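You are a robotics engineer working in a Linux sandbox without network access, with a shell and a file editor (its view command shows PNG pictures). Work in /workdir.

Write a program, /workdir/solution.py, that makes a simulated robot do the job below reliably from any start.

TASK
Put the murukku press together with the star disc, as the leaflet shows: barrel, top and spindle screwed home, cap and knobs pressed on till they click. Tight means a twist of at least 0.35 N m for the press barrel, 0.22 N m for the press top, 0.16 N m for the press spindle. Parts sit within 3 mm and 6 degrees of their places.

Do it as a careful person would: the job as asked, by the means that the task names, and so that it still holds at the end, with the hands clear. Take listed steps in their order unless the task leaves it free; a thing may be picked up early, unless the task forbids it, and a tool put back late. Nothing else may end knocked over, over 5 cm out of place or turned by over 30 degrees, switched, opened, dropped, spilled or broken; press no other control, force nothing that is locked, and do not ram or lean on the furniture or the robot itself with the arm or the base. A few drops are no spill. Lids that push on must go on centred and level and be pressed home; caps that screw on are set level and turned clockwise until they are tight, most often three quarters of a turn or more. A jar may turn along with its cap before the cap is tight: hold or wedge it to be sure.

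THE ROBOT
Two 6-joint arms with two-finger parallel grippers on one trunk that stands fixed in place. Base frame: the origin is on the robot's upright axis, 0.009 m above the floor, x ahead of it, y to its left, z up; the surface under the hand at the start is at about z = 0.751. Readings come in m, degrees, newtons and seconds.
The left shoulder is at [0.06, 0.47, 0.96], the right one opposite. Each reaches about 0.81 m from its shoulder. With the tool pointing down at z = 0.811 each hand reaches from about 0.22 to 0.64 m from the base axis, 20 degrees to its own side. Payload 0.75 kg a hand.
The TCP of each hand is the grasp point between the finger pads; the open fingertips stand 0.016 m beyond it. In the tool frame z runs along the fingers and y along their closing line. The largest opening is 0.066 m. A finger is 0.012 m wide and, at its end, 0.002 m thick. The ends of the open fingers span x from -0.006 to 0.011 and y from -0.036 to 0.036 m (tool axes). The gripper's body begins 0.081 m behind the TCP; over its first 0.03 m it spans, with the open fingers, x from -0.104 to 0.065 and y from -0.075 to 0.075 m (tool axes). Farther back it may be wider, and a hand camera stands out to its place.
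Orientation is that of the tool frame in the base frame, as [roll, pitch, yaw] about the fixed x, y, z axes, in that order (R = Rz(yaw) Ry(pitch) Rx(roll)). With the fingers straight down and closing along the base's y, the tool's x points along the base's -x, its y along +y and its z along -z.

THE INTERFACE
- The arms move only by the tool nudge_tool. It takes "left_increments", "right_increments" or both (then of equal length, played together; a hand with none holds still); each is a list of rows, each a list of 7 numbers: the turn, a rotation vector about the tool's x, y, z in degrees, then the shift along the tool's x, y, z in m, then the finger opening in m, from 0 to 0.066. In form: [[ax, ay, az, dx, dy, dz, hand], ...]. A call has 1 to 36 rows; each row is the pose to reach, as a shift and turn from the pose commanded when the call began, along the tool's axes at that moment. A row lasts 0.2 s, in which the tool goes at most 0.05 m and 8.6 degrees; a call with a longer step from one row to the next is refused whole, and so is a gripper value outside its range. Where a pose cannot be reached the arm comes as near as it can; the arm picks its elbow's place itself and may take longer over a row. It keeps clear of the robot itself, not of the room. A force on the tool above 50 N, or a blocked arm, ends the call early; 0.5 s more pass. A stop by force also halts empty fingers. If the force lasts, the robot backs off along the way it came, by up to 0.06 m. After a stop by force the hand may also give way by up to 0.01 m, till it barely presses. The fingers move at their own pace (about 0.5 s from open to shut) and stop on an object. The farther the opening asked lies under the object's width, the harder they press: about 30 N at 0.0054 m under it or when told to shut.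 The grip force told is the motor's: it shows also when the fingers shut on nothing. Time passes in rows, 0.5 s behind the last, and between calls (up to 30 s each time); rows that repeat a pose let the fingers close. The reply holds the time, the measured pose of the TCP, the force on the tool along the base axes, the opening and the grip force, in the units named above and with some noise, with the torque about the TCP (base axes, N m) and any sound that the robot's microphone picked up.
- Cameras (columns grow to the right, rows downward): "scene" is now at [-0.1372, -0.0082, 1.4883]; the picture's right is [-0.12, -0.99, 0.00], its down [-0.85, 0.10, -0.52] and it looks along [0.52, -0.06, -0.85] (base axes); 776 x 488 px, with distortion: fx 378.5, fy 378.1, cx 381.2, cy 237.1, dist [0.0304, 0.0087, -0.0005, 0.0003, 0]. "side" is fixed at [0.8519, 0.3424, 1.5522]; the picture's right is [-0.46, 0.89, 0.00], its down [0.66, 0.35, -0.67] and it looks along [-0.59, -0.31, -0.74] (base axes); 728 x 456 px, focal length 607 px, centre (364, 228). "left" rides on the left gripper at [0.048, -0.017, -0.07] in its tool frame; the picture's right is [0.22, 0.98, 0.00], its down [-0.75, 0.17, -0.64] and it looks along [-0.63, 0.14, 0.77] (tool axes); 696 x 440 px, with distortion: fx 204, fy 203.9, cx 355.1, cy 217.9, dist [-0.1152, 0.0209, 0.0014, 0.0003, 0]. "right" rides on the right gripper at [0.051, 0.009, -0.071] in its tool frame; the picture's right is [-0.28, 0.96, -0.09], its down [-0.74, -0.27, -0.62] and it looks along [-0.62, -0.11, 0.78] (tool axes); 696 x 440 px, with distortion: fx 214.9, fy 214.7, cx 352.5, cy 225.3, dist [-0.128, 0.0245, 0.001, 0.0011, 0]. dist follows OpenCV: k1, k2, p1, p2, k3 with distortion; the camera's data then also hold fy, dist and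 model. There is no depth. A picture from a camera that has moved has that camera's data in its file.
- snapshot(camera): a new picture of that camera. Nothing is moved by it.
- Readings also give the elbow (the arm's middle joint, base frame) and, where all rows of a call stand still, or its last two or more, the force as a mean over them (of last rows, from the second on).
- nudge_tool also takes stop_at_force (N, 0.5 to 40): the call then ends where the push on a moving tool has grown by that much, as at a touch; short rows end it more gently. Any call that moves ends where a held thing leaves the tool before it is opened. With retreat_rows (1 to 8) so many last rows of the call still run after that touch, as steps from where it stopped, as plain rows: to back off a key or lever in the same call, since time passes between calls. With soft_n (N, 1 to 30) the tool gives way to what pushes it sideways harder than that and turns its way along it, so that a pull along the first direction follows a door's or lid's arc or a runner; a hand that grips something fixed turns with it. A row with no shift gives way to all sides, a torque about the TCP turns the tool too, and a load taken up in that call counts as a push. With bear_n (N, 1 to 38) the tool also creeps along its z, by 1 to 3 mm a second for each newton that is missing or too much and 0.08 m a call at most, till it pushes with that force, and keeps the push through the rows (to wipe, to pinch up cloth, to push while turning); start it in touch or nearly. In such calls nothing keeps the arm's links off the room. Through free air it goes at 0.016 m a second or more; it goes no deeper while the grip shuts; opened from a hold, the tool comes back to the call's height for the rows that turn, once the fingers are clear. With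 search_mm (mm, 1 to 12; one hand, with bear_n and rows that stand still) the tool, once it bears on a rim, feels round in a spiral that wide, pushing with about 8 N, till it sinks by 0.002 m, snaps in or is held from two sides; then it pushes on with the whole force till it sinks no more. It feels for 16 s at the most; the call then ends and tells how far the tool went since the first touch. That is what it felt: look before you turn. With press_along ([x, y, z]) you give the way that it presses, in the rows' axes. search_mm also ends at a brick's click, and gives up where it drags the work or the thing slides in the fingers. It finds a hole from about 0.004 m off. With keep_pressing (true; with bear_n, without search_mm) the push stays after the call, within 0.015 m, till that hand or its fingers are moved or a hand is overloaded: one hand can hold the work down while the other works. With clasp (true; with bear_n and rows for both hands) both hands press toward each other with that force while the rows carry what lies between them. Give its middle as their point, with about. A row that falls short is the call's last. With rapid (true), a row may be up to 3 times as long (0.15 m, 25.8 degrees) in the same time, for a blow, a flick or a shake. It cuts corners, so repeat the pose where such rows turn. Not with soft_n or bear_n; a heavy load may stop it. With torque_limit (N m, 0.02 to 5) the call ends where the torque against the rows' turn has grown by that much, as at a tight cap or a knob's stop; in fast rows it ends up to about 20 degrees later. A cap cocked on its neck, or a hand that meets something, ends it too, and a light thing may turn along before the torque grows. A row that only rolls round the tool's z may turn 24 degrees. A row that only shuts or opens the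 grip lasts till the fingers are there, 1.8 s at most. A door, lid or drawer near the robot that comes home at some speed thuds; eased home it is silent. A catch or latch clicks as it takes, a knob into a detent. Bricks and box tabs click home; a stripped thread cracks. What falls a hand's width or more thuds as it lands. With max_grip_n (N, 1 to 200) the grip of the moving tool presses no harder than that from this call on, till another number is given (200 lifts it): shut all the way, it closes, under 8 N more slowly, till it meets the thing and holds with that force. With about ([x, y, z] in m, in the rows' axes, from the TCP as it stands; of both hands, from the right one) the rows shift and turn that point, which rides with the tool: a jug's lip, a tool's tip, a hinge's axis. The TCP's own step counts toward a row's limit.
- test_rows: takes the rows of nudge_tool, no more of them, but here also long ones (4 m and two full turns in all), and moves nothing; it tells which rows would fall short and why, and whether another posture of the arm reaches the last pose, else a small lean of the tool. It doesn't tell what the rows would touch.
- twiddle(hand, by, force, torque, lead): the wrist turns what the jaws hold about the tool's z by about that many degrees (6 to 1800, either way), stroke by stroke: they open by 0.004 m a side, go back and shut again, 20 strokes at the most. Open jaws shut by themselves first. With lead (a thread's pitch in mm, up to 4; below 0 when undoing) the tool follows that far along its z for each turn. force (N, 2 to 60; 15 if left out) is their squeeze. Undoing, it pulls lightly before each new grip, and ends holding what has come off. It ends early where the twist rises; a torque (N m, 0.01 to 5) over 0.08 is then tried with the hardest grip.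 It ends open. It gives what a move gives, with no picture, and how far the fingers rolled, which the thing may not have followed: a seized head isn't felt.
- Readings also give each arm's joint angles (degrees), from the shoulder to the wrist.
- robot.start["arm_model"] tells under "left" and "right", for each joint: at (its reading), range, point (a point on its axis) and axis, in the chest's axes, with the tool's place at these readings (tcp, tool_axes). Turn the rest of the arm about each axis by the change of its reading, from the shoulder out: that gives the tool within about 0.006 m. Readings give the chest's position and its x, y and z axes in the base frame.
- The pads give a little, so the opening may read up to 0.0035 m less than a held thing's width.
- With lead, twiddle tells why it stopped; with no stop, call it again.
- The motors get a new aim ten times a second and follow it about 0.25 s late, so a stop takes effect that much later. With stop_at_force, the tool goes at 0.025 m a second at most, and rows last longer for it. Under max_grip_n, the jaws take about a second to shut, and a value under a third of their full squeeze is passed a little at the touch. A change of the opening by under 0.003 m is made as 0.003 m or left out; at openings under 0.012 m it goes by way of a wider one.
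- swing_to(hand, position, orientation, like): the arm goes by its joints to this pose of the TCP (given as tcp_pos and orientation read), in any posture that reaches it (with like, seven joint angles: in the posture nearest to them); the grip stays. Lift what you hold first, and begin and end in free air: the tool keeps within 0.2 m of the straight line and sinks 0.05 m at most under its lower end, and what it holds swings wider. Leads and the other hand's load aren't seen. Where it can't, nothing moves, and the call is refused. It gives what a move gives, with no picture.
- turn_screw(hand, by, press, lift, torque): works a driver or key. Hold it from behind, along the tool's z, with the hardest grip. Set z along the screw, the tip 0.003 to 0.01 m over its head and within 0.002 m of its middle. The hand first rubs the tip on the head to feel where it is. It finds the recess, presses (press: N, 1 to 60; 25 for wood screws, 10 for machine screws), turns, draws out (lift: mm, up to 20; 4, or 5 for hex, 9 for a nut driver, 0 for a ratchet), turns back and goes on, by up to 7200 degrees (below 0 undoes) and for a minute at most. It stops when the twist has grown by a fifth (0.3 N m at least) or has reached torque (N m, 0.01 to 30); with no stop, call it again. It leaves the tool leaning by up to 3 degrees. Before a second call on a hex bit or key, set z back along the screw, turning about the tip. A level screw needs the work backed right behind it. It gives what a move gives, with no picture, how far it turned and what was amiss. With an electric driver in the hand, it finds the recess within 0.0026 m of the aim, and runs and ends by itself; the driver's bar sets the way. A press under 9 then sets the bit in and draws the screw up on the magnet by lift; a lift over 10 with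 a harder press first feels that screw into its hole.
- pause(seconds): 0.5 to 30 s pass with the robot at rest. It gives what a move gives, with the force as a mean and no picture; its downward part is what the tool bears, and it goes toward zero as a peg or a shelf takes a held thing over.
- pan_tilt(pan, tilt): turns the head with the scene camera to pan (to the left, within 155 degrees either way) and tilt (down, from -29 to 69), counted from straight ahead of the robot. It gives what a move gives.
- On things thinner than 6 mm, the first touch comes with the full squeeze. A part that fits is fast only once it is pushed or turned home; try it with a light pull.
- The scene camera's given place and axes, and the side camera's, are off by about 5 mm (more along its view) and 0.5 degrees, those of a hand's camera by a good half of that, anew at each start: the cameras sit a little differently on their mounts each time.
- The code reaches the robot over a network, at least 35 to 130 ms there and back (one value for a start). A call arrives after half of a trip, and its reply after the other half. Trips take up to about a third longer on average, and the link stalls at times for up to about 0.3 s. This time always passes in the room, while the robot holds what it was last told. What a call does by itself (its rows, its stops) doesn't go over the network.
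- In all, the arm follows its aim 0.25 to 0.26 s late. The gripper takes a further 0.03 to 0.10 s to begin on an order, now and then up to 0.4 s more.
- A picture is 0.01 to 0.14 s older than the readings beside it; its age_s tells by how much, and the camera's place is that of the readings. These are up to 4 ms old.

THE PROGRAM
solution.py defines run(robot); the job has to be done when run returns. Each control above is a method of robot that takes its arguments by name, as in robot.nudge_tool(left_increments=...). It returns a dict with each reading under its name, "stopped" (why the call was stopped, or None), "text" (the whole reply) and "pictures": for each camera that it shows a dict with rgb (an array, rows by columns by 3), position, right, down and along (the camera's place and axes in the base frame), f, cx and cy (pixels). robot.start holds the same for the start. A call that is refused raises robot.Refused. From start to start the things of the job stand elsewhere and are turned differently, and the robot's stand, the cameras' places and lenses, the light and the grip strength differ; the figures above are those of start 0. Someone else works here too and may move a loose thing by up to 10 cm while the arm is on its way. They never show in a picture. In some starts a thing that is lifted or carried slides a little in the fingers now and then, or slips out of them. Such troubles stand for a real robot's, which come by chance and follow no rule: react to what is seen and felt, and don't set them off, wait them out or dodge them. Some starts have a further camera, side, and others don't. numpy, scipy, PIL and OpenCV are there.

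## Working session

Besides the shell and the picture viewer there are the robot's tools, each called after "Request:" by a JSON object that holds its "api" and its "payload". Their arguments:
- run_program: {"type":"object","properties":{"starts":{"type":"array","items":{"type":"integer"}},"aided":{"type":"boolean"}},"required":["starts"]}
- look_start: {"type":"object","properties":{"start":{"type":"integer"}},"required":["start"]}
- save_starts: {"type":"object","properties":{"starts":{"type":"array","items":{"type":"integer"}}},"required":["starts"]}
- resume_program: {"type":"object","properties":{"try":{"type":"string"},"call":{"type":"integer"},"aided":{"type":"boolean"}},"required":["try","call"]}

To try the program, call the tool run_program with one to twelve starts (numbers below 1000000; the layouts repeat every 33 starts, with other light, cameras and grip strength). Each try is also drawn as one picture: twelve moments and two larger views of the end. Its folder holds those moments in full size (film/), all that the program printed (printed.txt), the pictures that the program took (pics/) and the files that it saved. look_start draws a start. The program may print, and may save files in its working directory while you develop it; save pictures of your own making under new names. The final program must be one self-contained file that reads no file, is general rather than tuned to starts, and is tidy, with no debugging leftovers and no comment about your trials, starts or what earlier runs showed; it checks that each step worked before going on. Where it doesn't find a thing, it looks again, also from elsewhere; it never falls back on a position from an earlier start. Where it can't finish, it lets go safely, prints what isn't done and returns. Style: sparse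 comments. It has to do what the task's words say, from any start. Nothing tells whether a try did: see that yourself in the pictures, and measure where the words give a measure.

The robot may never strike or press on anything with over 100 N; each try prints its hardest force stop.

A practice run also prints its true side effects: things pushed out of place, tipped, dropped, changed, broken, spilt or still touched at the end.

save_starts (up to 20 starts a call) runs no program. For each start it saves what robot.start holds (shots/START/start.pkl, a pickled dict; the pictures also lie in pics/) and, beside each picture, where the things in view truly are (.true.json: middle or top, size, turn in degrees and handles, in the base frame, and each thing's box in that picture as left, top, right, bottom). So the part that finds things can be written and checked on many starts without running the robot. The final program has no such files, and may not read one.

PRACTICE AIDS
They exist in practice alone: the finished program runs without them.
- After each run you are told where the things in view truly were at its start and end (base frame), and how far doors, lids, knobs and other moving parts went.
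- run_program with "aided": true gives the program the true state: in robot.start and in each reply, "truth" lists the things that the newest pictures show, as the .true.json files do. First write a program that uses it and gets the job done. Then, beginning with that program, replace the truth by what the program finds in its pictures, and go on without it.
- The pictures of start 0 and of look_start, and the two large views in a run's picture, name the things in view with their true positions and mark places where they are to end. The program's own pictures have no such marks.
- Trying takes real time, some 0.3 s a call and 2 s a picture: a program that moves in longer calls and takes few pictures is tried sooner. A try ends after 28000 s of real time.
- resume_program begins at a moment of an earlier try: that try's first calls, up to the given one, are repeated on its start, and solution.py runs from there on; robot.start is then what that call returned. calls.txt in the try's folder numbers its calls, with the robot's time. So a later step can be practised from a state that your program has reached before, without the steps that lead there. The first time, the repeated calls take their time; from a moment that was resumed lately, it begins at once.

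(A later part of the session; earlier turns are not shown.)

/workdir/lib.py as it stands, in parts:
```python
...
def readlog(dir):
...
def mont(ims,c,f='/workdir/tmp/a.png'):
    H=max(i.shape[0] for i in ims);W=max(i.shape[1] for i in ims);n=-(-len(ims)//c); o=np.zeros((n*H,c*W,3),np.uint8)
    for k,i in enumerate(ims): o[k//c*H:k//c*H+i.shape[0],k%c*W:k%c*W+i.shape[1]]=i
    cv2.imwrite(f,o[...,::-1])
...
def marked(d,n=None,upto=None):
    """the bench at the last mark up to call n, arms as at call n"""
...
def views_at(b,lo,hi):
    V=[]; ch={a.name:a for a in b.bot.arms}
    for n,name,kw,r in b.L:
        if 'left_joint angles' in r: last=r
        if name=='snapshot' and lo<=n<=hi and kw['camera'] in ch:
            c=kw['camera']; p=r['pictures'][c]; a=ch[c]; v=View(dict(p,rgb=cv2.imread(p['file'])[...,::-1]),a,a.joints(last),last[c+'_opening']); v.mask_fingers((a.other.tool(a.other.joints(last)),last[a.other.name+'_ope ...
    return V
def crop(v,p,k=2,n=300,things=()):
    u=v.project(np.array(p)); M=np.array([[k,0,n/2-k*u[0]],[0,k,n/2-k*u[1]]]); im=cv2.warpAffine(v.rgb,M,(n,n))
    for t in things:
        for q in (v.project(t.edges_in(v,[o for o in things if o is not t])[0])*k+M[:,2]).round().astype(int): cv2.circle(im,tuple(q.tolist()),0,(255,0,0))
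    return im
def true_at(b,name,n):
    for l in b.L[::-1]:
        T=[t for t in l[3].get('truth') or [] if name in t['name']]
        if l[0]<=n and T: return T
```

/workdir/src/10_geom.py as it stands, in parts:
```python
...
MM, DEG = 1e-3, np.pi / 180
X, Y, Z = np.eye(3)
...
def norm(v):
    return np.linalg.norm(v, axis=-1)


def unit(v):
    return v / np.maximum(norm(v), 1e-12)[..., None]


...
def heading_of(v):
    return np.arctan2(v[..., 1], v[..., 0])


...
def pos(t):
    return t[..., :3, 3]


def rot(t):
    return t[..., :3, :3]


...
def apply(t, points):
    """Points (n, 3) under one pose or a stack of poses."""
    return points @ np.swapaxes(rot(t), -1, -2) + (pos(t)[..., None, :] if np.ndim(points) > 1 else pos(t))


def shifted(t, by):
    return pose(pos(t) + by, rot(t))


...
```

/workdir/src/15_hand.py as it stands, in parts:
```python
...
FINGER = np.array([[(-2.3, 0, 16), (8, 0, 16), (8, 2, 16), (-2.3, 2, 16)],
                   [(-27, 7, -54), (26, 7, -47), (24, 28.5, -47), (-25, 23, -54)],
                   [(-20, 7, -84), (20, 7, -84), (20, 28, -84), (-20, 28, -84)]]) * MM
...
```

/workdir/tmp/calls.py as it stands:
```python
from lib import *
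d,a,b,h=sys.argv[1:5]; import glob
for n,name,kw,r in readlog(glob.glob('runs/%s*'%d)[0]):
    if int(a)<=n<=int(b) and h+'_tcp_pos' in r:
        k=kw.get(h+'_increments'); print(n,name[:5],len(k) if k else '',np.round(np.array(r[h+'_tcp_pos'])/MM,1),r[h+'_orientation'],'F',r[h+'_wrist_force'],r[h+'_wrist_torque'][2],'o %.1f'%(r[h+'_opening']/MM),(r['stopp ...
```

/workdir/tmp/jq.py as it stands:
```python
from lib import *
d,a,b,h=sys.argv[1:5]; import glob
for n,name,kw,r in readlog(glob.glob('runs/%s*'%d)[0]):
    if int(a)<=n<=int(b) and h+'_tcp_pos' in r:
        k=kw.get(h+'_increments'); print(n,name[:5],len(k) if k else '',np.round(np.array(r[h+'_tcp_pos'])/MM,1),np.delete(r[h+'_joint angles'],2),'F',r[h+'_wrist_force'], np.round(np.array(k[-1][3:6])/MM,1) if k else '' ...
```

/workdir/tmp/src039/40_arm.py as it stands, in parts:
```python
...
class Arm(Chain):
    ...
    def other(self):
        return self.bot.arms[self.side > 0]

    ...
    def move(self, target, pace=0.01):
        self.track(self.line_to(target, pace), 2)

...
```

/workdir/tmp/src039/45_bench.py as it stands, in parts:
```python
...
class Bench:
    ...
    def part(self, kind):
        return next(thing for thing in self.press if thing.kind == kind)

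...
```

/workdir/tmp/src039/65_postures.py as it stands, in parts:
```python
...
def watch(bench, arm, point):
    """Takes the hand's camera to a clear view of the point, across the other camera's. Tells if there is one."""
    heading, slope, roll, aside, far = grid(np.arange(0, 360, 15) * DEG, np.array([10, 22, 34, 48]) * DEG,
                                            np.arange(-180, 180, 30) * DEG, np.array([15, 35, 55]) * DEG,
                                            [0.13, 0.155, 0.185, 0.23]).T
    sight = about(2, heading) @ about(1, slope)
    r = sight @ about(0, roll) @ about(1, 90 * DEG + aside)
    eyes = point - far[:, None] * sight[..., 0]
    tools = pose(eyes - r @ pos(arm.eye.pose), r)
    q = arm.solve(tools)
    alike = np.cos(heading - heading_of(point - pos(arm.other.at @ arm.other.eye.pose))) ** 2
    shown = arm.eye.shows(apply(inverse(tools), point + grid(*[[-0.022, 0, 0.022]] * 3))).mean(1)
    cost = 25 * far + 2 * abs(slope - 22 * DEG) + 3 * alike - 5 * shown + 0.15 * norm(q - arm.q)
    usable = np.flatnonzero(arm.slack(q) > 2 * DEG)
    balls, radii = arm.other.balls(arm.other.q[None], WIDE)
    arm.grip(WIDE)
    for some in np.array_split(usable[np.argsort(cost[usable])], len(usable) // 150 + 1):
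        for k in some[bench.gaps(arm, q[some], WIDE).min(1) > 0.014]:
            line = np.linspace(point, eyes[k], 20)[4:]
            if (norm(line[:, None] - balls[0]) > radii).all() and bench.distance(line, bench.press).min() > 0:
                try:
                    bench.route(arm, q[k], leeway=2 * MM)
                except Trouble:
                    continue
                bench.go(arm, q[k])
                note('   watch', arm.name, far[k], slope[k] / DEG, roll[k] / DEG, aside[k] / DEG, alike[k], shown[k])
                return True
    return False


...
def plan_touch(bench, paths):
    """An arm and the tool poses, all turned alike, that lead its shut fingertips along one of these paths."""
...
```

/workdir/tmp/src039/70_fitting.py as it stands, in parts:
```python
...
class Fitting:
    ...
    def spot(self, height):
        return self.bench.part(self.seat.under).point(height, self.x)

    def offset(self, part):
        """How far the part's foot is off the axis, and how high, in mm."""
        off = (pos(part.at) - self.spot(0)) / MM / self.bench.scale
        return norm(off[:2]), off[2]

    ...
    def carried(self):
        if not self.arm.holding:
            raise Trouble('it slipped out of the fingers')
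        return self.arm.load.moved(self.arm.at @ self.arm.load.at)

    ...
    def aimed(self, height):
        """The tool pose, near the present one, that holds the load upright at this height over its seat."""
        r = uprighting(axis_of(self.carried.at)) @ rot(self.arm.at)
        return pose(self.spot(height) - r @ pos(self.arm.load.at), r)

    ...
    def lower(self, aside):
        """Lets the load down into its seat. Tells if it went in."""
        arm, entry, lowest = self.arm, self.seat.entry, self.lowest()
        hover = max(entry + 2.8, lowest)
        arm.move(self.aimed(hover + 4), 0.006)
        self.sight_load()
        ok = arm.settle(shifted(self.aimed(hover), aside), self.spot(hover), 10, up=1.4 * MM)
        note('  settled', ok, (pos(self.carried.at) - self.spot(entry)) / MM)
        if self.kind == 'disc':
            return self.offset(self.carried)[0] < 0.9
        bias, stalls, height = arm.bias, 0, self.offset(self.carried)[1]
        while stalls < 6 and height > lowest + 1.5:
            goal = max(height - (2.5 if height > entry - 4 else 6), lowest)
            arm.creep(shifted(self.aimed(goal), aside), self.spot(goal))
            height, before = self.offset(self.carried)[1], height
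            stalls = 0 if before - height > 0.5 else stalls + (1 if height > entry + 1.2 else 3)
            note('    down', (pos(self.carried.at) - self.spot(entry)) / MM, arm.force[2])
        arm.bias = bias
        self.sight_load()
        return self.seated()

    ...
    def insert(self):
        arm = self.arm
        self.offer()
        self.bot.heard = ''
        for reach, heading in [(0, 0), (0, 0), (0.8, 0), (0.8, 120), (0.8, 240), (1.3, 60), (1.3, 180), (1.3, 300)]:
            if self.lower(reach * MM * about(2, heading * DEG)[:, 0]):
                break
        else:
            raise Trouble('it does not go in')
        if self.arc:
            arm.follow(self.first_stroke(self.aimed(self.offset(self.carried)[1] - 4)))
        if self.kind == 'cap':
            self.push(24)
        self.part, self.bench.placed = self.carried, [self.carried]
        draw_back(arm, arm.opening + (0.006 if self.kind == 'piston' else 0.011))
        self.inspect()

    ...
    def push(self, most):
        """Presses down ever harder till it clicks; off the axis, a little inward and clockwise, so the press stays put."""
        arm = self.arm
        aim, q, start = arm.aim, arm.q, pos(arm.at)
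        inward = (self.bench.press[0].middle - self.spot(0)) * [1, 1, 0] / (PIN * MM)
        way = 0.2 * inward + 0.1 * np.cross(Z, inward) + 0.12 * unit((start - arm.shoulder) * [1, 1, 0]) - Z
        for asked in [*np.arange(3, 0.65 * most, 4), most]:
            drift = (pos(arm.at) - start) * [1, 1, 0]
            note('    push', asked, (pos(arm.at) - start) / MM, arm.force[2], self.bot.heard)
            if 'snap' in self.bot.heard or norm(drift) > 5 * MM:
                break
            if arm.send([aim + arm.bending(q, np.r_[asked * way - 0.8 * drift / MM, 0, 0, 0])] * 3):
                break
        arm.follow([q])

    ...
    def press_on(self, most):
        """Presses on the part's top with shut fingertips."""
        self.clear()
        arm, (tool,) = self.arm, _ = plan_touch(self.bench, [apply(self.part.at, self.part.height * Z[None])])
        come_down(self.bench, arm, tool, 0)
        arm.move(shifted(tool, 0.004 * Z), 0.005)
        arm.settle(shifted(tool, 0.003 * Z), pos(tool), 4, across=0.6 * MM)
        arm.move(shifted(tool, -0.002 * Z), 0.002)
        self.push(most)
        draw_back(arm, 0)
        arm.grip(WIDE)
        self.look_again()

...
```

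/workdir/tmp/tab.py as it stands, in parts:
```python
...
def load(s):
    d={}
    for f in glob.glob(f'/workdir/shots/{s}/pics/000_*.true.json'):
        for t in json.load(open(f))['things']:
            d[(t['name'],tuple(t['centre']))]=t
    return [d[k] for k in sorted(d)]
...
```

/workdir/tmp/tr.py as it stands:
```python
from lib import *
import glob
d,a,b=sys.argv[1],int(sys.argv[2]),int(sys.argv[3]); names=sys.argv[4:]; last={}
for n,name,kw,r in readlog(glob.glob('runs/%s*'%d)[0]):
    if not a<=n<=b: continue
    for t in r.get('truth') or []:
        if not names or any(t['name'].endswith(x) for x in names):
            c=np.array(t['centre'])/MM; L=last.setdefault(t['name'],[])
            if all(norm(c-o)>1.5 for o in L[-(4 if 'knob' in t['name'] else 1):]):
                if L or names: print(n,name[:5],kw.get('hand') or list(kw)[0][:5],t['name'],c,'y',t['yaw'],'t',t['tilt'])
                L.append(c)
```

View /workdir/tmp/a.png

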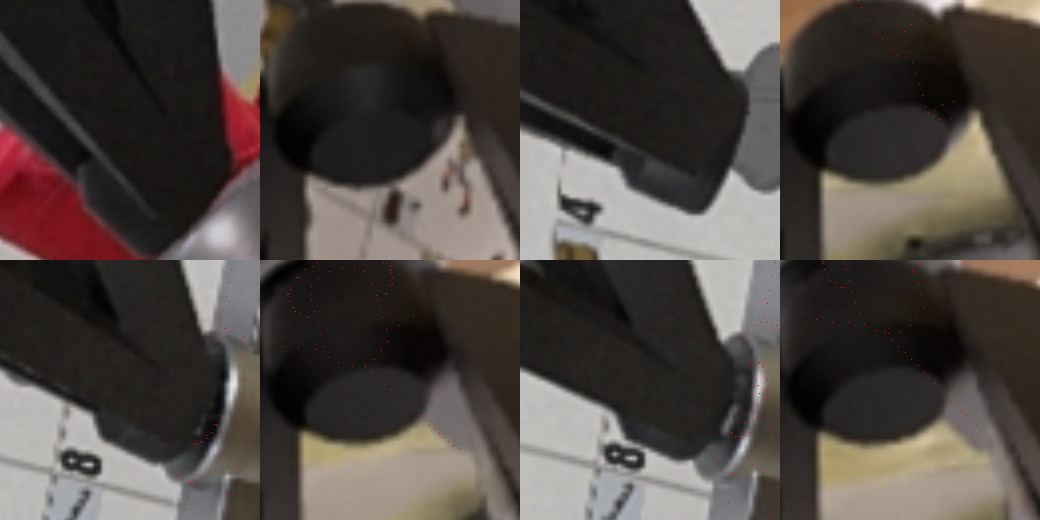

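```bash
cd /workdir && for s in 3 8 10 12 14 18 40 49 37; do echo "== $s"; ./show 039_start$s 'down\|   press\|settled\|twist\|stroke\|push\|route' | awk '/==== cap/{f=1} /==== knob/{f=0} f' | grep -v '^ at\|grip\|====\|MARK' | tail -n +4 | head -24 | grep -v likeliest | cut -c1-100 | sed 's/ S \[.*//' ; done
```

```text
== 3
 watch left 0.13 22 -120 15 0.0838 1
 load 850 [-0.1 -0.3 23.3] 0.107 T [ 0 0 213] y151 t0
 load 853 [-0.3 -0.4 5.7] 0.111 T [ 0 0 196] y151 t0
 load 862 [ 0.7 1.5 -7.4] 0.191 T [ 1 1 184] y151 t1
 INSPECT 874 0.0388 -0.655 0 0.433 T [ 0 0 183] y153 t0
== 8
 grasp 1.3 right (7 17.6 3) 10 False
 watch left 0.13 22 -120 15 0.0514 1
 load 657 [ 0.8 0.3 23.2] 0.181 T [ 1 0 210] y173 t1
 load 660 [-1.3 1.3 6.8] 0.0912 T [ 0 1 193] y173 t1
 load 672 [ 0.5 0.1 -1.1] 0.984 T [ 1 0 186] y172 t1
 load 675 [-0.7 -0.2 7.1] 0.149 T [ 0 -1 194] y172 t1
 load 696 [ 0.7 0.6 -8.1] 1.01 T [ 0 0 181] y172 t1
 INSPECT 708 0.66 -1.49 0 0.535 T [ 0 0 180] y170 t0
== 10
 watch left 0.13 22 -90 15 0.034 1
 load 719 [-1.5 -1.5 24.4] 2.83 T [ -1 -2 209] y159 t0
 load 722 [-0.6 0.2 5.7] 0.138 T [ 0 0 189] y159 t3
 load 733 [ 0.5 0.2 -8.4] 0.818 T [ 0 0 179] y158 t3
 INSPECT 745 0.37 0.205 1.21e-06 0.519 T [ 0 0 178] y164 t0
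 watch right 0.13 22 120 15 0.024 1
 INSPECT 771 0.786 -1.04 1.21e-06 0.505 T [ 0 0 178] y154 t0
TROUBLE 771 it did not click T [ 0 0 178] y154 t0
 watch left 0.13 22 -30 55 0.0142 1
 watch right 0.13 22 30 15 2.9e-05 1
 INSPECT 787 0.376 -0.309 1.21e-06 0.504 T [ 0 0 178] y154 t0
 watch right 0.13 22 120 15 0.022 1
 INSPECT 813 0.962 -0.653 1.21e-06 0.488 T [ 0 -1 178] y163 t0
TROUBLE 813 it did not click T [ 0 -1 178] y163 t0
 watch left 0.13 22 -30 55 0.0141 1
 watch right 0.13 22 30 15 6.84e-05 1
== 12
 watch left 0.13 22 -90 15 0.0458 1
 load 801 [-1.2 -1.8 23.4] 3.36 T [ -1 -1 217] y89 t0
 load 804 [-0. 0.9 7.1] 0.175 T [ 0 1 200] y90 t4
 load 823 [-1. 2.5 -7.4] 4.35 T [ 0 0 188] y88 t5
 INSPECT 835 0.709 0.269 0 0.483 T [ 0 0 188] y74 t0
 watch right 0.13 22 90 15 0.0369 1
 INSPECT 861 1.38 -1.46 0 0.451 T [ 0 0 188] y76 t0
TROUBLE 861 it did not click T [ 0 0 188] y76 t0
 watch left 0.13 22 0 55 0.00502 1
 watch right 0.13 22 60 15 4.44e-05 1
 INSPECT 876 0.756 -0.104 0 0.496 T [ 0 0 188] y76 t0
 watch right 0.13 22 90 15 0.0421 1
 INSPECT 904 0.37 -1.24 0 0.465 T [ 0 0 187] y77 t0
== 14
 watch left 0.13 22 -120 15 0.0471 1
 load 882 [ 0.6 -0.9 24.6] 4.66 T [ 0 0 207] y-70 t0
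 load 885 [-0. -0. 7.9] 0.113 T [ 0 0 190] y-70 t5
 load 897 [ 0.2 0.8 -7.4] 0.958 T [ 0 0 176] y-70 t6
 INSPECT 906 0.421 -1.4 0 0.624 T [ 0 0 176] y-70 t0
== 18
 watch left 0.13 22 -90 15 0.000129 1
 load 650 [-1.8 0.8 23.6] 0.249 T [ -3 1 206] y-125 t1
 load 653 [-0.3 0.1 7.8] 0.122 T [ -1 1 191] y-125 t1
 load 661 [ 1.8 0.4 -7.6] 0.213 T [ 0 1 177] y-124 t1
 INSPECT 670 0.683 -0.843 0 0.55 T [ 0 0 176] y-124 t0
== 40
 watch left 0.13 22 -150 15 0.0105 1
 load 919 [-0.9 -0.3 24.4] 0.091 T [ -1 -1 208] y178 t1
 load 922 [-0.4 -0.3 6.8] 0.0874 T [ 0 -1 190] y178 t0
 load 940 [0.1 0.2 0.4] 1.35 T [ 0 0 183] y180 t2
 load 943 [0.4 0.7 6.2] 0.109 T [ 0 1 189] y180 t1
 load 955 [ 0.6 0.9 -7.2] 0.586 T [ 0 0 177] y-180 t1
 INSPECT 967 0.25 0.267 8.54e-07 0.555 T [ 0 0 177] y-180 t0
 watch left 0.13 22 150 15 0.0355 1
 INSPECT 994 0.741 0.0143 8.54e-07 0.523 T [ 0 1 177] y-174 t0
TROUBLE 994 it did not click T [ 0 1 177] y-174 t0
 watch left 0.13 22 -30 55 0.0105 1
 watch right 0.13 22 60 15 3.42e-05 1
 INSPECT 1010 0.526 0.232 8.54e-07 0.539 T [ 0 1 177] y-174 t0
 watch left 0.13 22 150 15 0.0378 1
 INSPECT 1036 0.188 -1.18 8.54e-07 0.495 T [ 0 0 176] y-169 t0
== 49
 watch left 0.13 22 -120 15 0.019 1
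 load 969 [-0.3 -2.8 24.8] 3.14 T [ 0 -2 220] y166 t0
 load 972 [1. 0.7 8.3] 0.177 T [ 2 1 204] y166 t3
 load 981 [-0.1 -0.7 -8.9] 4.19 T [ 0 0 190] y166 t4
 INSPECT 992 0.0743 -0.994 0 0.563 T [ 0 0 188] y166 t0
== 37
 watch left 0.13 22 -120 15 0.00531 1
 load 763 [-0.3 -0.2 23.8] 5.55 T [ 0 0 214] y-142 t0
 load 766 [-0.4 -1. 6.2] 0.0314 T [ 0 -1 196] y-142 t5
 load 784 [-0.1 -0.1 -5.6] 1.06 T [ 0 0 184] y-142 t6
 INSPECT 795 0.387 -0.674 1.21e-06 0.562 T [ 0 0 183] y-142 t0
```

```bash
cd /workdir && cat pushes; for s in 10 12 40 49 3; do echo "== $s"; ./pushes 039_start$s cap | cut -c1-330; done
```

```text
#!/bin/sh
./show $1 'zzz' | awk "/==== $2/,/MARK $2/" | tr -d '[]' | grep 'push\|INSPECT\|TROUB\|pinch' | awk '/push/{printf "%s:%d(%.0f,%.0f,%.1f)%s ", $2, $6,$3,$4,$5,$7; next} {print "\n" substr($0,1,75)}' | grep -v '^$'
== 10
3:3(0,0,0.0) 7:5(-1,-1,0.2) 11:6(-1,-2,-0.1) 15:9(-1,-2,-0.2) 24:15(-2,-3,-0.3) 
 INSPECT 745 0.37 0.205 1.21e-06 0.519 T  0 0 178 y164 t0 S 478 56 y-133
3:5(0,0,0.0) 7:5(-0,0,-0.1) 11:6(-2,1,-0.6) 15:9(-1,1,-0.5) 19:16(-2,1,-0.9) 23:15(-2,1,-1.3) 27:16(-2,2,-1.3) 44:24(-2,2,-1.3) 
 INSPECT 771 0.786 -1.04 1.21e-06 0.505 T  0 0 178 y154 t0 S 478 56 y-133
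TROUBLE 771 it did not click T  0 0 178 y154 t0 S 478 56 y-133
 INSPECT 787 0.376 -0.309 1.21e-06 0.504 T  0 0 178 y154 t0 S 478 56 y-133
3:5(0,0,0.0) 7:4(-0,1,-0.3) 11:8(-0,1,-0.3) 15:7(-1,1,-0.6) 19:10(-1,2,-0.8) 23:19(-1,2,-1.0) 27:21(-1,2,-1.1) 31:26(-1,2,-1.1) 50:33(-2,2,-1.2) 
 INSPECT 813 0.962 -0.653 1.21e-06 0.488 T  0 -1 178 y163 t0 S 478 56 y-133
TROUBLE 813 it did not click T  0 -1 178 y163 t0 S 478 56 y-133
 INSPECT 829 0.492 -0.194 1.21e-06 0.509 T  0 -1 178 y163 t0 S 478 56 y-133
3:8(0,0,0.0) 7:15(-0,0,-0.1) 11:22(-1,1,-1.1) 15:16(-1,1,-1.1) 19:24(-1,1,-1.1) 23:37(-1,1,-1.2) 27:40(-1,1,-1.2) 
 INSPECT 855 0.606 -0.662 2.67 0.497 T  1 -1 178 y162 t0 S 478 56 y-133
TROUBLE 855 it did not click T  1 -1 178 y162 t0 S 478 56 y-133
 INSPECT 871 0.28 -0.268 8.54e-07 0.5 T  1 -1 178 y162 t0 S 478 56 y-133
3:6(0,0,0.0) 7:3(-1,1,-0.3) 11:9(-1,1,-0.3) 15:12(-1,1,-0.9) 19:18(-2,1,-1.1) 23:16(-2,2,-1.1) 27:24(-1,2,-1.4) 31:32(-2,2,-1.4) 35:34(-2,2,-1.4) 60:38(-2,2,-1.5) 
 INSPECT 898 0.855 -0.592 2.06 0.49 T  0 -1 178 y164 t0 S 479 56 y-133
TROUBLE 898 it did not click T  0 -1 178 y164 t0 S 479 56 y-133
 INSPECT 914 0.589 -0.509 8.54e-07 0.521 T  0 -1 178 y164 t0 S 479 56 y-133
3:5(0,0,0.0) 7:8(-0,1,-0.1) 11:0(-2,2,-0.5) 15:12(-2,2,-1.1) 19:17(-2,2,-1.4) 23:18(-3,3,-2.3) 27:27(-3,3,-2.3) 31:28(-3,3,-2.4) 35:37(-3,3,-2.4) 60:41(-3,4,-2.4) 
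 INSPECT 941 0.427 -1.4 8.54e-07 0.595 T  0 1 177 y163 t0 S 479 55 y-133
== 12
3:0(0,0,0.0) 7:4(-0,-1,-0.0) 11:3(-1,-1,-0.1) 15:9(-1,-2,-0.0) 24:14(-1,-4,-1.3) 
 INSPECT 835 0.709 0.269 0 0.483 T  0 0 188 y74 t0 S 428 42 y-118
3:15(0,0,0.0) 7:11(-1,0,-0.4) 11:10(-1,1,-0.7) 15:26(-1,1,-0.9) 19:27(-1,1,-0.9) 23:29(-1,1,-0.9) 27:35(-1,1,-0.9) 44:40(-1,2,-1.2) 
 INSPECT 861 1.38 -1.46 0 0.451 T  0 0 188 y76 t0 S 428 42 y-118
TROUBLE 861 it did not click T  0 0 188 y76 t0 S 428 42 y-118
 INSPECT 876 0.756 -0.104 0 0.496 T  0 0 188 y76 t0 S 428 42 y-118
3:6(0,0,0.0) 7:6(-0,0,-0.2) 11:7(-0,1,-0.5) 15:14(-1,1,-1.0) 19:11(-1,1,-1.0) 23:18(-1,1,-1.0) 27:24(-2,1,-1.0) 31:32(-1,1,-1.1) 50:37(-1,2,-1.2) 
 INSPECT 904 0.37 -1.24 0 0.465 T  0 0 187 y77 t0 S 428 42 y-118
== 40
3:3(0,0,0.0) 7:5(-1,-0,-0.1) 11:7(-1,-1,-0.2) 15:12(-1,-1,-0.1) 24:16(-1,-1,0.0) 
 INSPECT 967 0.25 0.267 8.54e-07 0.555 T  0 0 177 y-180 t0 S 425 -35 y-169
3:0(0,0,0.0) 7:6(-0,-0,-0.2) 11:8(-0,-0,-0.2) 15:11(-1,-1,-0.4) 19:13(-1,-1,-0.6) 23:15(-1,-1,-1.1) 27:25(-1,-1,-1.1) 44:23(-1,-1,-1.1) 
 INSPECT 994 0.741 0.0143 8.54e-07 0.523 T  0 1 177 y-174 t0 S 425 -35 y-16
TROUBLE 994 it did not click T  0 1 177 y-174 t0 S 425 -35 y-169
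 INSPECT 1010 0.526 0.232 8.54e-07 0.539 T  0 1 177 y-174 t0 S 425 -35 y-16
3:5(0,0,0.0) 7:13(-0,-0,-0.2) 11:15(-0,-0,-0.3) 15:18(-1,-0,-1.1) 19:22(-1,-0,-1.2) 23:28(-1,-0,-1.2) 27:41(-1,-0,-1.2) 31:42(-1,-0,-1.2) 
 INSPECT 1036 0.188 -1.18 8.54e-07 0.495 T  0 0 176 y-169 t0 S 425 -35 y-16
== 49
3:3(0,0,0.0) 7:5(-1,-1,-0.2) 11:7(-1,-1,-0.1) 15:9(-2,-2,-0.2) 24:14(-3,-2,-0.8)snap 
 INSPECT 992 0.0743 -0.994 0 0.563 T  0 0 188 y166 t0 S 538 -25 y-95
== 3
3:14(0,0,0.0) 7:8(-0,-0,0.1) 11:14(-0,-0,-0.0) 15:21(-0,-0,-0.2) 24:25(0,-1,-0.2) 
 INSPECT 874 0.0388 -0.655 0 0.433 T  0 0 183 y153 t0 S 415 -57 y101
```

```bash
cd /workdir && cat > tmp/cp.py <<'E'
from lib import *
import glob
for d in sys.argv[1:]:
    L=readlog('runs/'+d); print('==',d); on=False
    for n,name,kw,r in L:
        T={t['name']:t for t in r.get('truth') or []}
        if name!='nudge_tool' or 'spindle cap' not in T or 'press spindle' not in T: continue
        c,s=T['spindle cap'],T['press spindle']; off=(np.array(c['centre'])-s['centre'])/MM
        side=list(kw)[0].split('_')[0]; F=np.array(r.get(side+'_mean force',r[side+'_wrist_force']))
        if norm(off[:2])<3 and (F[2]>30 or r.get('heard') or r['stopped']):
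            print(n,side,off,'t',c['tilt'],s['tilt'],F,r[side+'_orientation'],'o%.0f'%(r[side+'_opening']/MM),r.get('heard') or '',(r['stopped'] or '')[:50])
            if 'snap' in str(r.get('heard')): break
E
./py tmp/cp.py 039_start{10,12,40,49,3,8,14,18,37}
```

```text
== 039_start10
760 left [ 0. -1. 40.] t 0 0 [ 15.71 -15.38  46.14] [178.0, 19.8, 136.5] o0  stopped in row 3 (left hand): the force on the too
801 left [-1.  1. 41.] t 15 0 [ 6.68 -3.7  33.76] [178.6, 19.9, 136.9] o0  
802 left [ 0. -1. 40.] t 0 0 [ 15.51 -12.27  51.65] [178.5, 19.4, 136.9] o10  stopped in row 3 (left hand): the force on the too
842 left [ 0.  0. 40.] t 7 0 [ 8.99 -7.38 37.23] [178.2, 20.6, 136.5] o0  
843 left [ 0.  0. 40.] t 7 0 [ 5.69 -3.15 40.31] [178.1, 20.5, 136.3] o0  
844 left [ 1.  0. 40.] t 0 0 [-3.1  2.3 -1.1] [178.1, 20.4, 136.3] o0  stopped in row 2 (left hand): the force on the too
884 left [ 0.  0. 41.] t 14 0 [ 12.4  -11.51  31.99] [178.6, 20.1, 137.0] o0  
885 left [-1.  1. 41.] t 15 0 [ 8.77 -7.71 34.21] [178.7, 20.1, 137.0] o0  
886 left [-1.  1. 41.] t 16 0 [10.61 -8.77 38.77] [178.7, 20.0, 137.0] o0  
887 left [ 0. -1. 40.] t 0 0 [-5.2  5.8 -2.8] [178.8, 19.5, 137.0] o0  stopped in row 3 (left hand): the force on the too
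928 left [-1.  1. 40.] t 7 0 [ 8.48 -7.95 37.35] [178.8, 19.7, 136.9] o0  
929 left [-1.  0. 40.] t 8 0 [ 7.28 -5.36 41.86] [178.8, 19.7, 136.9] o0  
930 left [ 0.  0. 39.] t 0 0 [-0.8  0.4  3.2] [179.1, 19.2, 136.9] o0 snap stopped in row 3 (left hand): the force on the too
== 039_start12
849 left [ 0.  0. 41.] t 8 0 [ 1.38 -1.7  35.11] [175.6, 22.1, 129.7] o0  
850 left [-1.  0. 41.] t 10 0 [ 2.72 -1.83 40.01] [175.8, 21.9, 129.7] o0  
851 left [ 0.  0. 42.] t 0 0 [-3.6  4.7 -0.5] [175.6, 21.6, 129.8] o0  stopped in row 2 (left hand): the force on the too
892 left [-1.  1. 42.] t 14 0 [ 11.2  -14.54  32.38] [175.7, 22.2, 129.9] o0  
893 left [-1.  1. 42.] t 14 0 [ 12.7  -15.56  37.19] [175.7, 22.2, 129.9] o0  
894 left [ 0.  0. 41.] t 0 0 [-5.5  6.7 -2.9] [175.6, 21.7, 130.0] o0 snap stopped in row 2 (left hand): the force on the too
== 039_start40
983 right [ 0.  1. 40.] t 1 0 [12.95 15.56 47.9 ] [178.7, 9.7, -133.6] o0  stopped in row 3 (right hand): the force on the to
1023 right [ 0.  0. 40.] t 7 0 [ 5.36  9.39 41.92] [178.8, 9.1, -133.2] o0  
1024 right [ 0.  0. 40.] t 7 0 [-2.08  0.73 42.26] [178.8, 9.1, -133.2] o0  
1025 right [ 0.  0. 39.] t 0 0 [ 1.67  5.54 46.8 ] [178.9, 9.1, -133.3] o0 snap stopped in row 3 (right hand): the force on the to
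== 039_start49
985 right [-1.  0. 41.] t 3 1 [12.4  13.09 14.28] [176.5, 43.4, -139.2] o17 snap 
== 039_start3
867 right [ 0.  0. 40.] t 1 0 [ 9.34 10.47 35.01] [175.4, 20.2, -133.2] o17 snap 
== 039_start8
701 right [ 0.  0. 40.] t 1 0 [ 3.76  5.65 30.16] [-178.9, 13.7, -136.8] o17 snap 
== 039_start14
899 right [ 0.  0. 39.] t 2 0 [ 0.31  1.49 18.9 ] [178.5, 25.1, -113.9] o16 snap 
== 039_start18
663 right [-1.  0. 39.] t 1 0 [ 1.15 -0.27 16.11] [175.3, 19.3, -166.6] o16 snap 
== 039_start37
788 right [ 0.  0. 40.] t 1 0 [ 7.75  5.98 24.  ] [173.7, 24.7, -149.0] o17 snap 
```

```bash
cd /workdir && cat src/15_hand.py; ./py tmp/calls.py 039_start10 733 741 left | cut -c1-120;  ./py tmp/calls.py 039_start10 733 741 right | cut -c1-120; echo; ./py tmp/calls.py 039_start12 823 831 right | cut -c1-120; echo; ./py tmp/calls.py 039_start40 955 963 right | cut -c1-120
```

```text
def lattice(x, y, z, radius):
    """Balls (x, y, z, radius) that fill a box given by its spans in mm."""
    centres = grid(*[np.linspace(a + 0.7 * radius, b - 0.7 * radius, max(round((b - a) / radius / 1.2), 1))
                     for a, b in (x, y, z)])
    return np.c_[centres, np.full(len(centres), radius)] * MM


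# A shut finger's corners at its tip, knuckle and root, in the tool frame.
FINGER = np.array([[(-2.3, 0, 16), (8, 0, 16), (8, 2, 16), (-2.3, 2, 16)],
                   [(-27, 7, -54), (26, 7, -47), (24, 28.5, -47), (-25, 23, -54)],
                   [(-20, 7, -84), (20, 7, -84), (20, 28, -84), (-20, 28, -84)]]) * MM
# The outline of its end, as the hand's camera sees it.
FINGERTIP = np.array([(11.5, 12.8, -4), (8.8, 0, 16), (-1.6, 0, 16), (-10.8, 2.7, -8)]) * MM
GRIPPER = np.vstack([lattice((-33, 33), (-76, 76), (-118, -81), 16), lattice((-113, -30), (-23, 23), (-140, -93), 17),
                     lattice((-32, 32), (-32, 32), (-230, -118), 30), lattice((36, 64), (-30, 30), (-84, -58), 17)])


def hand_balls(opening):
    rims = np.concatenate([FINGER, (FINGER + np.roll(FINGER, 1, 1)) / 2], 1)
    finger = np.vstack([rims[0] + share * (rims[1] - rims[0]) for share in np.linspace(0, 1, 9) ** 1.5])
    finger = np.pad(finger + opening / 2 * Y, ((0, 0), (0, 1)))
    return np.vstack([finger, finger * [1, -1, 1, 1], GRIPPER])
734 nudge  [475.9 109.6 994.2] [-112.7, -6.9, -164.5] F [-7.6, 5.1, 1.9] -0.25 o 66.0  
735 nudge  [475.9 109.6 994.2] [-112.7, -6.9, -164.5] F [-7.7, 5.4, 0.8] -0.27 o 66.0  
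736 nudge  [475.9 109.6 994.2] [-112.7, -6.9, -164.5] F [-7.3, 5.1, 0.9] -0.26 o 66.0  
737 nudge  [475.9 109.6 994.2] [-112.7, -6.9, -164.5] F [-8.3, 4.9, 0.8] -0.27 o 66.0  
738 nudge  [475.8 109.5 994.2] [-112.7, -6.9, -164.5] F [-6.6, 5.0, 0.7] -0.26 o 66.0  
739 nudge  [475.8 109.5 994.2] [-112.7, -6.9, -164.5] F [-8.1, 5.3, 1.8] -0.26 o 66.0  
740 nudge  [475.8 109.5 994.2] [-112.7, -6.9, -164.5] F [-8.1, 5.5, 1.1] -0.24 o 66.0  
741 nudge  [475.8 109.5 994.2] [-112.7, -6.9, -164.5] F [-8.0, 4.9, 1.3] -0.27 o 66.0  
734 nudge 3 [ 474.5   58.8 1001.5] [-179.5, 46.2, -127.6] F [10.5, 12.9, 6.7] 0.0 o 16.3  
735 nudge 3 [ 474.2   57.6 1001.2] [-179.5, 46.0, -128.0] F [3.4, 5.3, 4.8] 0.0 o 16.3  
736 nudge 3 [ 474.1   57.8 1001.1] [-179.9, 46.0, -128.2] F [9.2, 9.1, 10.8] -0.01 o 16.3  
737 nudge 3 [ 473.7   56.4 1000.9] [-179.5, 45.6, -128.0] F [11.4, 11.8, 16.1] 0.01 o 16.3  
738 nudge 3 [470.   56.1 998.6] [179.6, 44.7, -128.7] F [11.9, 10.3, 24.7] -0.02 o 16.1  
739 nudge 4 [ 474.    57.3 1000.2] [-179.5, 45.5, -127.5] F [-9.4, -11.3, -0.2] -0.04 o 16.1  
740 nudge 2 [ 475.3   58.5 1002.4] [-179.3, 46.2, -127.4] F [-4.0, -5.1, 0.8] -0.02 o 27.1  
741 nudge 5 [ 475.1   58.2 1027.2] [-179.2, 46.4, -127.3] F [0.1, 0.9, -4.9] 0.0 o 27.1  

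824 nudge 3 [ 426.1   38.3 1012.9] [179.4, 35.7, -128.4] F [3.7, 2.8, 2.2] -0.02 o 17.3  
825 nudge 3 [ 425.7   38.  1012.8] [179.4, 35.6, -128.4] F [2.8, 2.5, 3.5] 0.01 o 17.3  
826 nudge 3 [ 425.6   37.6 1012.9] [179.1, 35.4, -128.6] F [8.5, 12.3, 11.6] 0.02 o 17.3  
827 nudge 3 [ 425.6   35.7 1011.6] [179.2, 34.9, -128.6] F [3.4, 1.5, 10.6] 0.01 o 17.2  
828 nudge 3 [ 422.9   36.8 1010.2] [178.3, 34.5, -129.0] F [10.3, 5.3, 21.0] 0.0 o 17.2  
829 nudge 4 [ 428.    40.2 1010.8] [179.6, 35.2, -128.5] F [-11.0, -17.5, -5.3] 0.02 o 17.2  
830 nudge 2 [ 429.1   42.5 1012.7] [179.3, 36.0, -128.6] F [-0.1, -0.3, 1.7] -0.02 o 28.2  
831 nudge 6 [ 429.9   43.1 1035.7] [179.2, 36.2, -128.8] F [-8.8, -13.7, -4.5] -0.01 o 28.2  

956 nudge 3 [426.1 -39.2 983. ] [178.0, 20.2, -129.0] F [6.3, 8.4, 5.4] 0.05 o 16.5  
957 nudge 3 [426.  -39.4 982.9] [178.2, 20.1, -128.8] F [7.3, 9.5, 9.2] 0.0 o 16.5  
958 nudge 3 [425.8 -39.8 983. ] [178.3, 20.2, -128.8] F [8.4, 10.7, 12.2] -0.01 o 16.5  
959 nudge 3 [425.3 -40.2 983.1] [178.3, 20.3, -128.8] F [10.1, 12.6, 16.8] 0.01 o 16.5  
960 nudge 3 [425.  -40.4 982.9] [178.8, 20.2, -128.5] F [5.3, 8.9, 23.4] -0.01 o 16.5  
961 nudge 3 [426.  -39.1 983.2] [178.0, 20.1, -128.8] F [-8.2, -9.9, -3.3] -0.04 o 16.5  
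962 nudge 2 [426.1 -39.2 983.2] [177.9, 20.1, -128.8] F [-3.8, -2.9, 0.2] -0.01 o 27.5  
963 nudge 6 [ 426.5  -40.5 1003.4] [178.0, 19.7, -128.6] F [-0.4, -0.5, -4.9] -0.01 o 27.5  
```

```bash
cd /workdir && cat > tmp/e1.py <<'E'
from tmp.ed import *
sub('70', "[*np.arange(3, 0.65 * most, 4), most]", "[*np.arange(3, min(most, 36), 4), most]")
sub('70', "norm(drift) > 5 * MM:", "norm(drift) > 6 * MM or (start - pos(arm.at))[2] > 6 * MM:")
sub('70', "self.push(24)", "self.push(40)")
sub('70', """        arm, (tool,) = self.arm, _ = plan_touch(self.bench, [apply(self.part.at, self.part.height * Z[None])])
""", """        top = apply(self.part.at, self.part.height * Z)
        arm, (tool,) = self.arm, _ = plan_touch(self.bench, [top[None]])
        corners = apply(tool, np.vstack([FINGER[0], FINGER[0] * [1, -1, 1]]))
        tool = shifted(tool, top - corners[corners[:, 2] < corners[:, 2].min() + 0.3 * MM].mean(0))
""")
sub('65', """    alike = np.cos(heading - heading_of(point - pos(arm.other.at @ arm.other.eye.pose))) ** 2
""", """    other_sight = point - pos(arm.other.at @ arm.other.eye.pose)
    alike = np.cos(heading - heading_of(other_sight)) ** 2
    if arm.other.load and arm.other.load.kind == 'cap':
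        # From the side, a finger would hide it.
        alike = (sight[..., 0] @ unit(other_sight)) ** 2 + 3 * (sight[..., 0] @ rot(arm.other.at)[:, 1]) ** 2
""")
sub('70', """        arm.move(self.aimed(hover + 4), 0.006)
""", """        if self.offset(self.carried)[1] < entry:
            arm.move(shifted(arm.at, (self.spot(hover + 4) - pos(self.carried.at)) * Z), 0.006)
        arm.move(self.aimed(hover + 4), 0.006)
""")
E
PYTHONPATH=. python tmp/e1.py; ./show 039_start37 'watch\|down\|   press\|settled\|likeliest\|twist\|load\|stroke\|push' | cut -c1-150 | head -40; ./py tmp/tr.py 039_start37 0 800 board "ribbon disc" | head -20
```

```text
## /workdir/runs/039_start37/out.txt
fits [527 194 276 281 325 239 263 384 78 334 250 330 387 418 434 40 231 156 98 235 278 45 288 283 116 342 458 360 60]
spindle 0.49
FOUND True 91
MARK survey 92 clock 120 real 181 cpu 30 mem 320
==== disc
 grasp 1.73 right (1.2 47.5 3.5) 20 False
 at [ 0.4 -0.2 0. ]
 grip -0.104
 INSPECT 121 0.242 -0.733 0 0.718 T [ 0 0 27] y90 t0 S [ 483 -135] y-80
MARK disc 124 clock 160 real 242 cpu 35 mem 320
==== barrel
 grasp 1.16 left (48 50 9) 50 False
 grasp 1.08 left (48 50 9) 50 False
 at [ 0.2 -0.3 -0.3]
 grip -1.04
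 INSPECT 189 0.69 6.71 1.21e-06 0.41 T [ 0 0 73] y112 t0 S [ 483 -135] y-80
TROUBLE 191 stopped (left hand): the force on the tool passed its limit at 50 N (the readings are from after the stop); the commanded pose is now the 
 INSPECT 205 0.358 6.99 1.21e-06 0.404 T [ 0 0 73] y112 t0 S [ 483 -135] y-80
 TIGHT 0.7 T [ 0 0 66] y85 t0 S [ 483 -135] y-81
 INSPECT 253 0.723 0.237 0 0.463 T [ 0 0 66] y85 t0 S [ 483 -135] y-81
MARK barrel 257 clock 379 real 581 cpu 51 mem 320
==== piston
 grasp 1.13 right (65 20 6) 40 False
 at [-1. 0.4 -0.5]
 grip -0.354
 INSPECT 303 0.542 0.864 0 0.593 T [ 1 0 65] y39 t0 S [ 483 -135] y-81
MARK piston 307 clock 438 real 675 cpu 59 mem 320
==== top
 grasp 0.595 right (27 26 4) 30 False
 at [ 0.4 -0.4 0.1]
 grip -0.331
 INSPECT 352 0.524 5.8 0 0.495 T [ 0 0 115] y-19 t0 S [ 483 -135] y-81
 TIGHT 0.312 T [ 0 0 109] y-41 t0 S [ 480 -136] y-80
 INSPECT 468 0.631 -0.526 0 0.434 T [ 0 0 109] y-41 t0 S [ 480 -136] y-80
MARK top 471 clock 707 real 1298 cpu 71 mem 320
==== spindle
 grasp 0.822 right (55 22 4) 40 False
 at [2.9 2.1 9.9]
 grip -3.38Traceback (most recent call last):
  File "/workdir/tmp/tr.py", line 10, in <module>
    if L or names: print(n,name[:5],kw.get('hand') or list(kw)[0][:5],t['name'],c,'y',t['yaw'],'t',t['tilt'])
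                                                      ~~~~~~~~^^^
IndexError: list index out of range
```

```bash
cd /workdir && ./py tmp/tr.py 039_start37 1 2200 board "ribbon disc" knob | head -30;  ./py tmp/calls.py 039_start37 184 193 left | cut -c1-150; ./py tmp/jq.py 039_start37 186 193 left;  ./show 039_start37 'watch\|down\|   press\|settled\|twist\|load\|stroke\|push' | cut -c1-150 | awk '/==== spindle/{f=1} /MARK spindle/{f=0} f' | head -40
```

```text
1 swing left wooden knob [ 494. -353.  788.] y 158.0 t 0
1 swing left wooden knob [ 482. -318.  784.] y -77.0 t 90
1 swing left spindle board [ 537. -356.  783.] y -74.0 t 0
1 swing left ribbon disc [431. -15. 783.] y -83.0 t 0
6 swing left disc board [469.  72. 773.] y -83.0 t 0
478 nudge right wooden knob [ 495. -351.  788.] y 158.0 t 0
478 nudge right wooden knob [ 484. -317.  784.] y -77.0 t 90
478 nudge right spindle board [ 539. -355.  783.] y -74.0 t 0
479 nudge right wooden knob [ 497. -350.  788.] y 158.0 t 0
481 nudge right wooden knob [ 486. -316.  784.] y -77.0 t 90
481 nudge right spindle board [ 541. -353.  783.] y -74.0 t 0
484 nudge right wooden knob [ 495. -353.  790.] y 160.0 t 21
484 nudge right wooden knob [ 489. -315.  783.] y -42.0 t 82
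484 nudge right spindle board [ 543. -353.  783.] y -74.0 t 0
485 nudge right wooden knob [ 539. -311.  783.] y 123.0 t 82
485 nudge right wooden knob [ 528. -289.  783.] y -76.0 t 82
485 nudge right spindle board [ 595. -321.  783.] y -89.0 t 0
900 nudge right wooden knob [ 537. -308.  784.] y 116.0 t 90
900 nudge right wooden knob [ 525. -274.  784.] y 93.0 t 90
900 nudge right spindle board [ 593. -320.  783.] y -92.0 t 0
901 nudge right wooden knob [ 525. -276.  784.] y 93.0 t 90
902 nudge right wooden knob [ 538. -310.  784.] y 118.0 t 90
903 nudge right wooden knob [ 539. -310.  828.] y 118.0 t 90
904 swing right wooden knob [ 526. -108. 1090.] y 33.0 t 6
905 swing right wooden knob [ 527. -110. 1029.] y 33.0 t 6
905 swing right wooden knob [ 525. -276.  784.] y 93.0 t 90
912 nudge right wooden knob [ 527. -110. 1014.] y 33.0 t 1
915 nudge right wooden knob [ 527. -109. 1010.] y 33.0 t 1
917 nudge right wooden knob [ 527. -109. 1006.] y 33.0 t 1
918 nudge right wooden knob [ 527. -109. 1004.] y 33.0 t 1
184 nudge 2 [ 486.6 -128.6  896.8] [-173.7, 48.8, 133.5] F [-9.7, 14.8, 1.1] -0.02 o 59.5  
185 nudge 6 [ 487.1 -128.9  928.3] [-173.7, 49.5, 133.4] F [0.5, 0.2, -4.3] 0.0 o 59.5  
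186 swing  [ 486.7 -128.1  921. ] [-174.0, 48.5, 133.3] F [-0.2, -1.4, 3.4] 0.02 o 59.5  
187 pause  [ 486.4 -127.6  918.4] [-174.0, 48.3, 133.2] F [1.4, -3.7, 3.0] 0.02 o 59.5  
190 swing  [ 486.4 -127.6  918.1] [-174.0, 48.3, 133.2] F [0.9, -1.5, 3.8] 0.0 o 59.5  
191 swing  [ 469.9 -106.9  905.4] [-175.6, 38.9, 131.6] F [-2.3, 4.3, -0.8] 0.03 o 59.5 ft hand): the force on the tool passed its limit  
192 nudge 2 [ 472.  -109.5  912.7] [-175.4, 40.2, 131.8] F [-7.2, 10.5, -0.2] -0.04 o 59.5  
193 nudge 8 [ 474.3 -112.6  954.7] [-175.4, 41.4, 131.8] F [-11.7, 15.2, -2.3] 0.01 o 59.5  
186 swing  [ 486.7 -128.1  921. ] [54.4 57.5 36.   0.4 37.7  4.7] F [-0.2, -1.4, 3.4] 
187 pause  [ 486.4 -127.6  918.4] [54.4 57.5 36.3  0.4 37.6  4.7] F [1.4, -3.7, 3.0] 
190 swing  [ 486.4 -127.6  918.1] [54.4 57.5 36.4  0.4 37.6  4.7] F [0.9, -1.5, 3.8] 
191 swing  [ 469.9 -106.9  905.4] [54.4 56.  37.4  0.8 47.5  4.1] F [-2.3, 4.3, -0.8] 
192 nudge 2 [ 472.  -109.5  912.7] [54.4 56.  36.5  0.7 47.1  4.2] F [-7.2, 10.5, -0.2] [ 0.  0. -0.]
193 nudge 8 [ 474.3 -112.6  954.7] [54.4 56.8 27.6  0.6 54.   4.2] F [-11.7, 15.2, -2.3] [-23.1  -2.9 -23.4]
==== spindle
 grasp 0.822 right (55 22 4) 40 False
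 likeliest 1 0.155 0.278 0.163 [ 0.5 -1. 0.1]
 likeliest 0 0.295 0.295 0.202 [ 0.1 0.3 -0.1]
 at [2.9 2.1 9.9]
 grip -3.38
 grasp 1.17 right (55 22 4) 80 False
 likeliest 0 0.207 0.207 0.0641 [-3.7 -2.5 0. ]
 grasp 1.11 right (55 22 4) 50 False
 likeliest 1 0.145 0.207 0.191 [ 3.2 0. -0.1]
 likeliest 1 0.213 0.248 0.149 [ 0.1 0.2 -0.1]
 at [0.3 0.1 0.7]
 grip -2.38
TROUBLE 503 stopped in row 3 (right hand): the held thing left the tool; the commanded pose is now the measured one T [ -38 -211 -29] y-122 t84 S [ 48
FOUND True 584
 grasp 4.41 right (36 10.8 3) 80 False
 likeliest 0 0.282 0.282 0.144 [-0.3 0.6 0.5]
 likeliest 0 0.34 0.34 0.105 [-0.1 0.1 0.4]
 at [ 0.1 0.1 -0.6]
 grip 1.06
 likeliest 0 0.306 0.306 0.175 [ 0.2 -0.7 -0.3]
 likeliest 0 0.362 0.362 0.368 [-0.7 -0.1 0.2]
 likeliest 0 0.368 0.368 0.384 [0.3 0. 1.3]
 likeliest 0 0.422 0.422 0.419 [-0.3 2.2 0.4]
 INSPECT 623 2.17 17.1 1.48e-06 0.422 T [ 0 0 159] y-163 t0 S [ 480 -136] y-80
 TIGHT 0.285 T [ 0 0 143] y91 t0 S [ 480 -136] y-80
 likeliest 1 0.408 0.445 0.445 [-0. 0.3 0.4]
 INSPECT 704 1.5 0.416 1.78 0.445 T [ 0 0 143] y91 t0 S [ 480 -136] y-80
```

```bash
cd /workdir && ./py tmp/calls.py 039_start37 472 487 right | cut -c1-150; cat > tmp/c37.py <<'E'
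from lib import *
b=marked('039_start37',471)
for t in b.loose: print(t.kind,t.middle/MM,t.tilt/DEG)
ims=[]
for v in views_at(b,472,492):
    T=true_at(b,'press spindle',v.n)[0]; print(v.n,T['centre'],T['tilt'],T['yaw'])
    ims.append(crop(v,T['centre'],1.3,330,[t for t in b.loose if t.kind in('spindle','holder','knob')]))
mont(ims,3)
E
./py tmp/c37.py; ./py tmp/tr.py 039_start37 900 2200 "disc board" | head
```

```text
472 nudge 2 [ 299.4 -501.  1079.8] [180.0, 0.1, 180.0] F [7.2, -0.4, 2.7] -0.02 o 46.4  
473 swing  [ 464.3 -371.1  850.8] [175.1, -46.8, 137.3] F [-9.8, -0.7, 2.8] 0.18 o 46.4  
474 pause  [ 464.8 -371.2  850. ] [175.5, -46.8, 136.7] F [-8.9, -0.2, 1.7] 0.14 o 46.4  
476 nudge 5 [ 466.4 -368.5  826.6] [176.0, -46.7, 144.8] F [-9.9, 0.2, 1.6] -0.18 o 36.5  
478 nudge 4 [ 468.4 -368.1  815.5] [174.7, -46.4, 146.4] F [-10.2, -1.4, 10.9] 0.16 o 36.2  
479 nudge 2 [ 470.  -366.9  814.7] [173.6, -46.1, 147.5] F [-10.1, -3.0, 17.9] 0.04 o 36.0  
480 nudge 2 [ 470.1 -366.8  814.6] [173.6, -46.0, 147.5] F [-10.6, -2.2, 23.6] 0.03 o 36.0  
481 nudge 2 [ 471.1 -366.5  814.1] [173.6, -45.8, 147.7] F [-12.1, -2.2, 24.9] -0.01 o 36.0  
482 nudge 2 [ 470.6 -366.4  813.9] [173.6, -45.9, 147.7] F [5.8, -2.4, 29.6] 0.16 o 36.0  
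483 nudge 2 [ 469.3 -366.1  813.9] [173.7, -46.0, 147.6] F [8.2, -2.7, 31.6] 0.23 o 36.2  
484 nudge 2 [ 468.9 -365.1  813.4] [175.4, -46.1, 145.5] F [3.4, -1.1, 29.4] 0.07 o 17.9  
485 nudge 2 [ 461.7 -370.1  790.8] [179.1, -46.4, 142.8] F [1.7, -0.9, 2.6] 0.09 o 36.0  
486 nudge 8 [ 463.4 -368.8  848.5] [177.5, -47.0, 143.5] F [-0.6, 0.8, -5.5] -0.07 o 36.0  
487 swing  [ 299.9 -500.1 1080. ] [179.8, -0.3, -179.9] F [6.0, 0.3, 4.3] -0.01 o 36.0  
spare disc [414.6  148.83 778.14] 0.0
spare disc [433.62 -14.23 777.5 ] 0.0
holder [ 562.97 -269.71  780.66] 0.0
bottle cap [ 729.77 -599.38  774.83] 88.09165062873664
handle [ 518.76 -404.49  777.16] 1.3281101128720987
cap [ 558.31 -523.24  764.12] 0.0
knob [ 497.08 -352.27  782.11] 0.0
knob [ 485.56 -317.57  777.47] 90.86048124957628
spindle [ 440.24 -355.09  777.13] 82.39694271661483
475 [0.438, -0.355, 0.78] 74 175.0
477 [0.438, -0.355, 0.78] 74 175.0
491 [0.436, -0.359, 0.774] 84 -123.0
904 swing right disc board [470.  73. 773.] y -83.0 t 0
1041 nudge right disc board [467.  72. 808.] y -84.0 t 2
1042 swing right disc board [465.  71. 857.] y -84.0 t 3
1050 swing right disc board [448. 218. 776.] y -116.0 t 1
```

View /workdir/tmp/a.png

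```text
The path /workdir/tmp/a.png does not exist. Please provide a valid path.
```

```bash
cd /workdir && cat py; ./py tmp/c37.py >/dev/null; ls -la tmp/a.png
```

```text
#!/bin/sh
cd /workdir; rm -f tmp/a.png; OMP_NUM_THREADS=1 OPENBLAS_NUM_THREADS=1 PYTHONPATH=/workdir:$PYTHONPATH exec python "$@"
-rw-r--r-- 1 agent agent 395155 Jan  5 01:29 tmp/a.png
```

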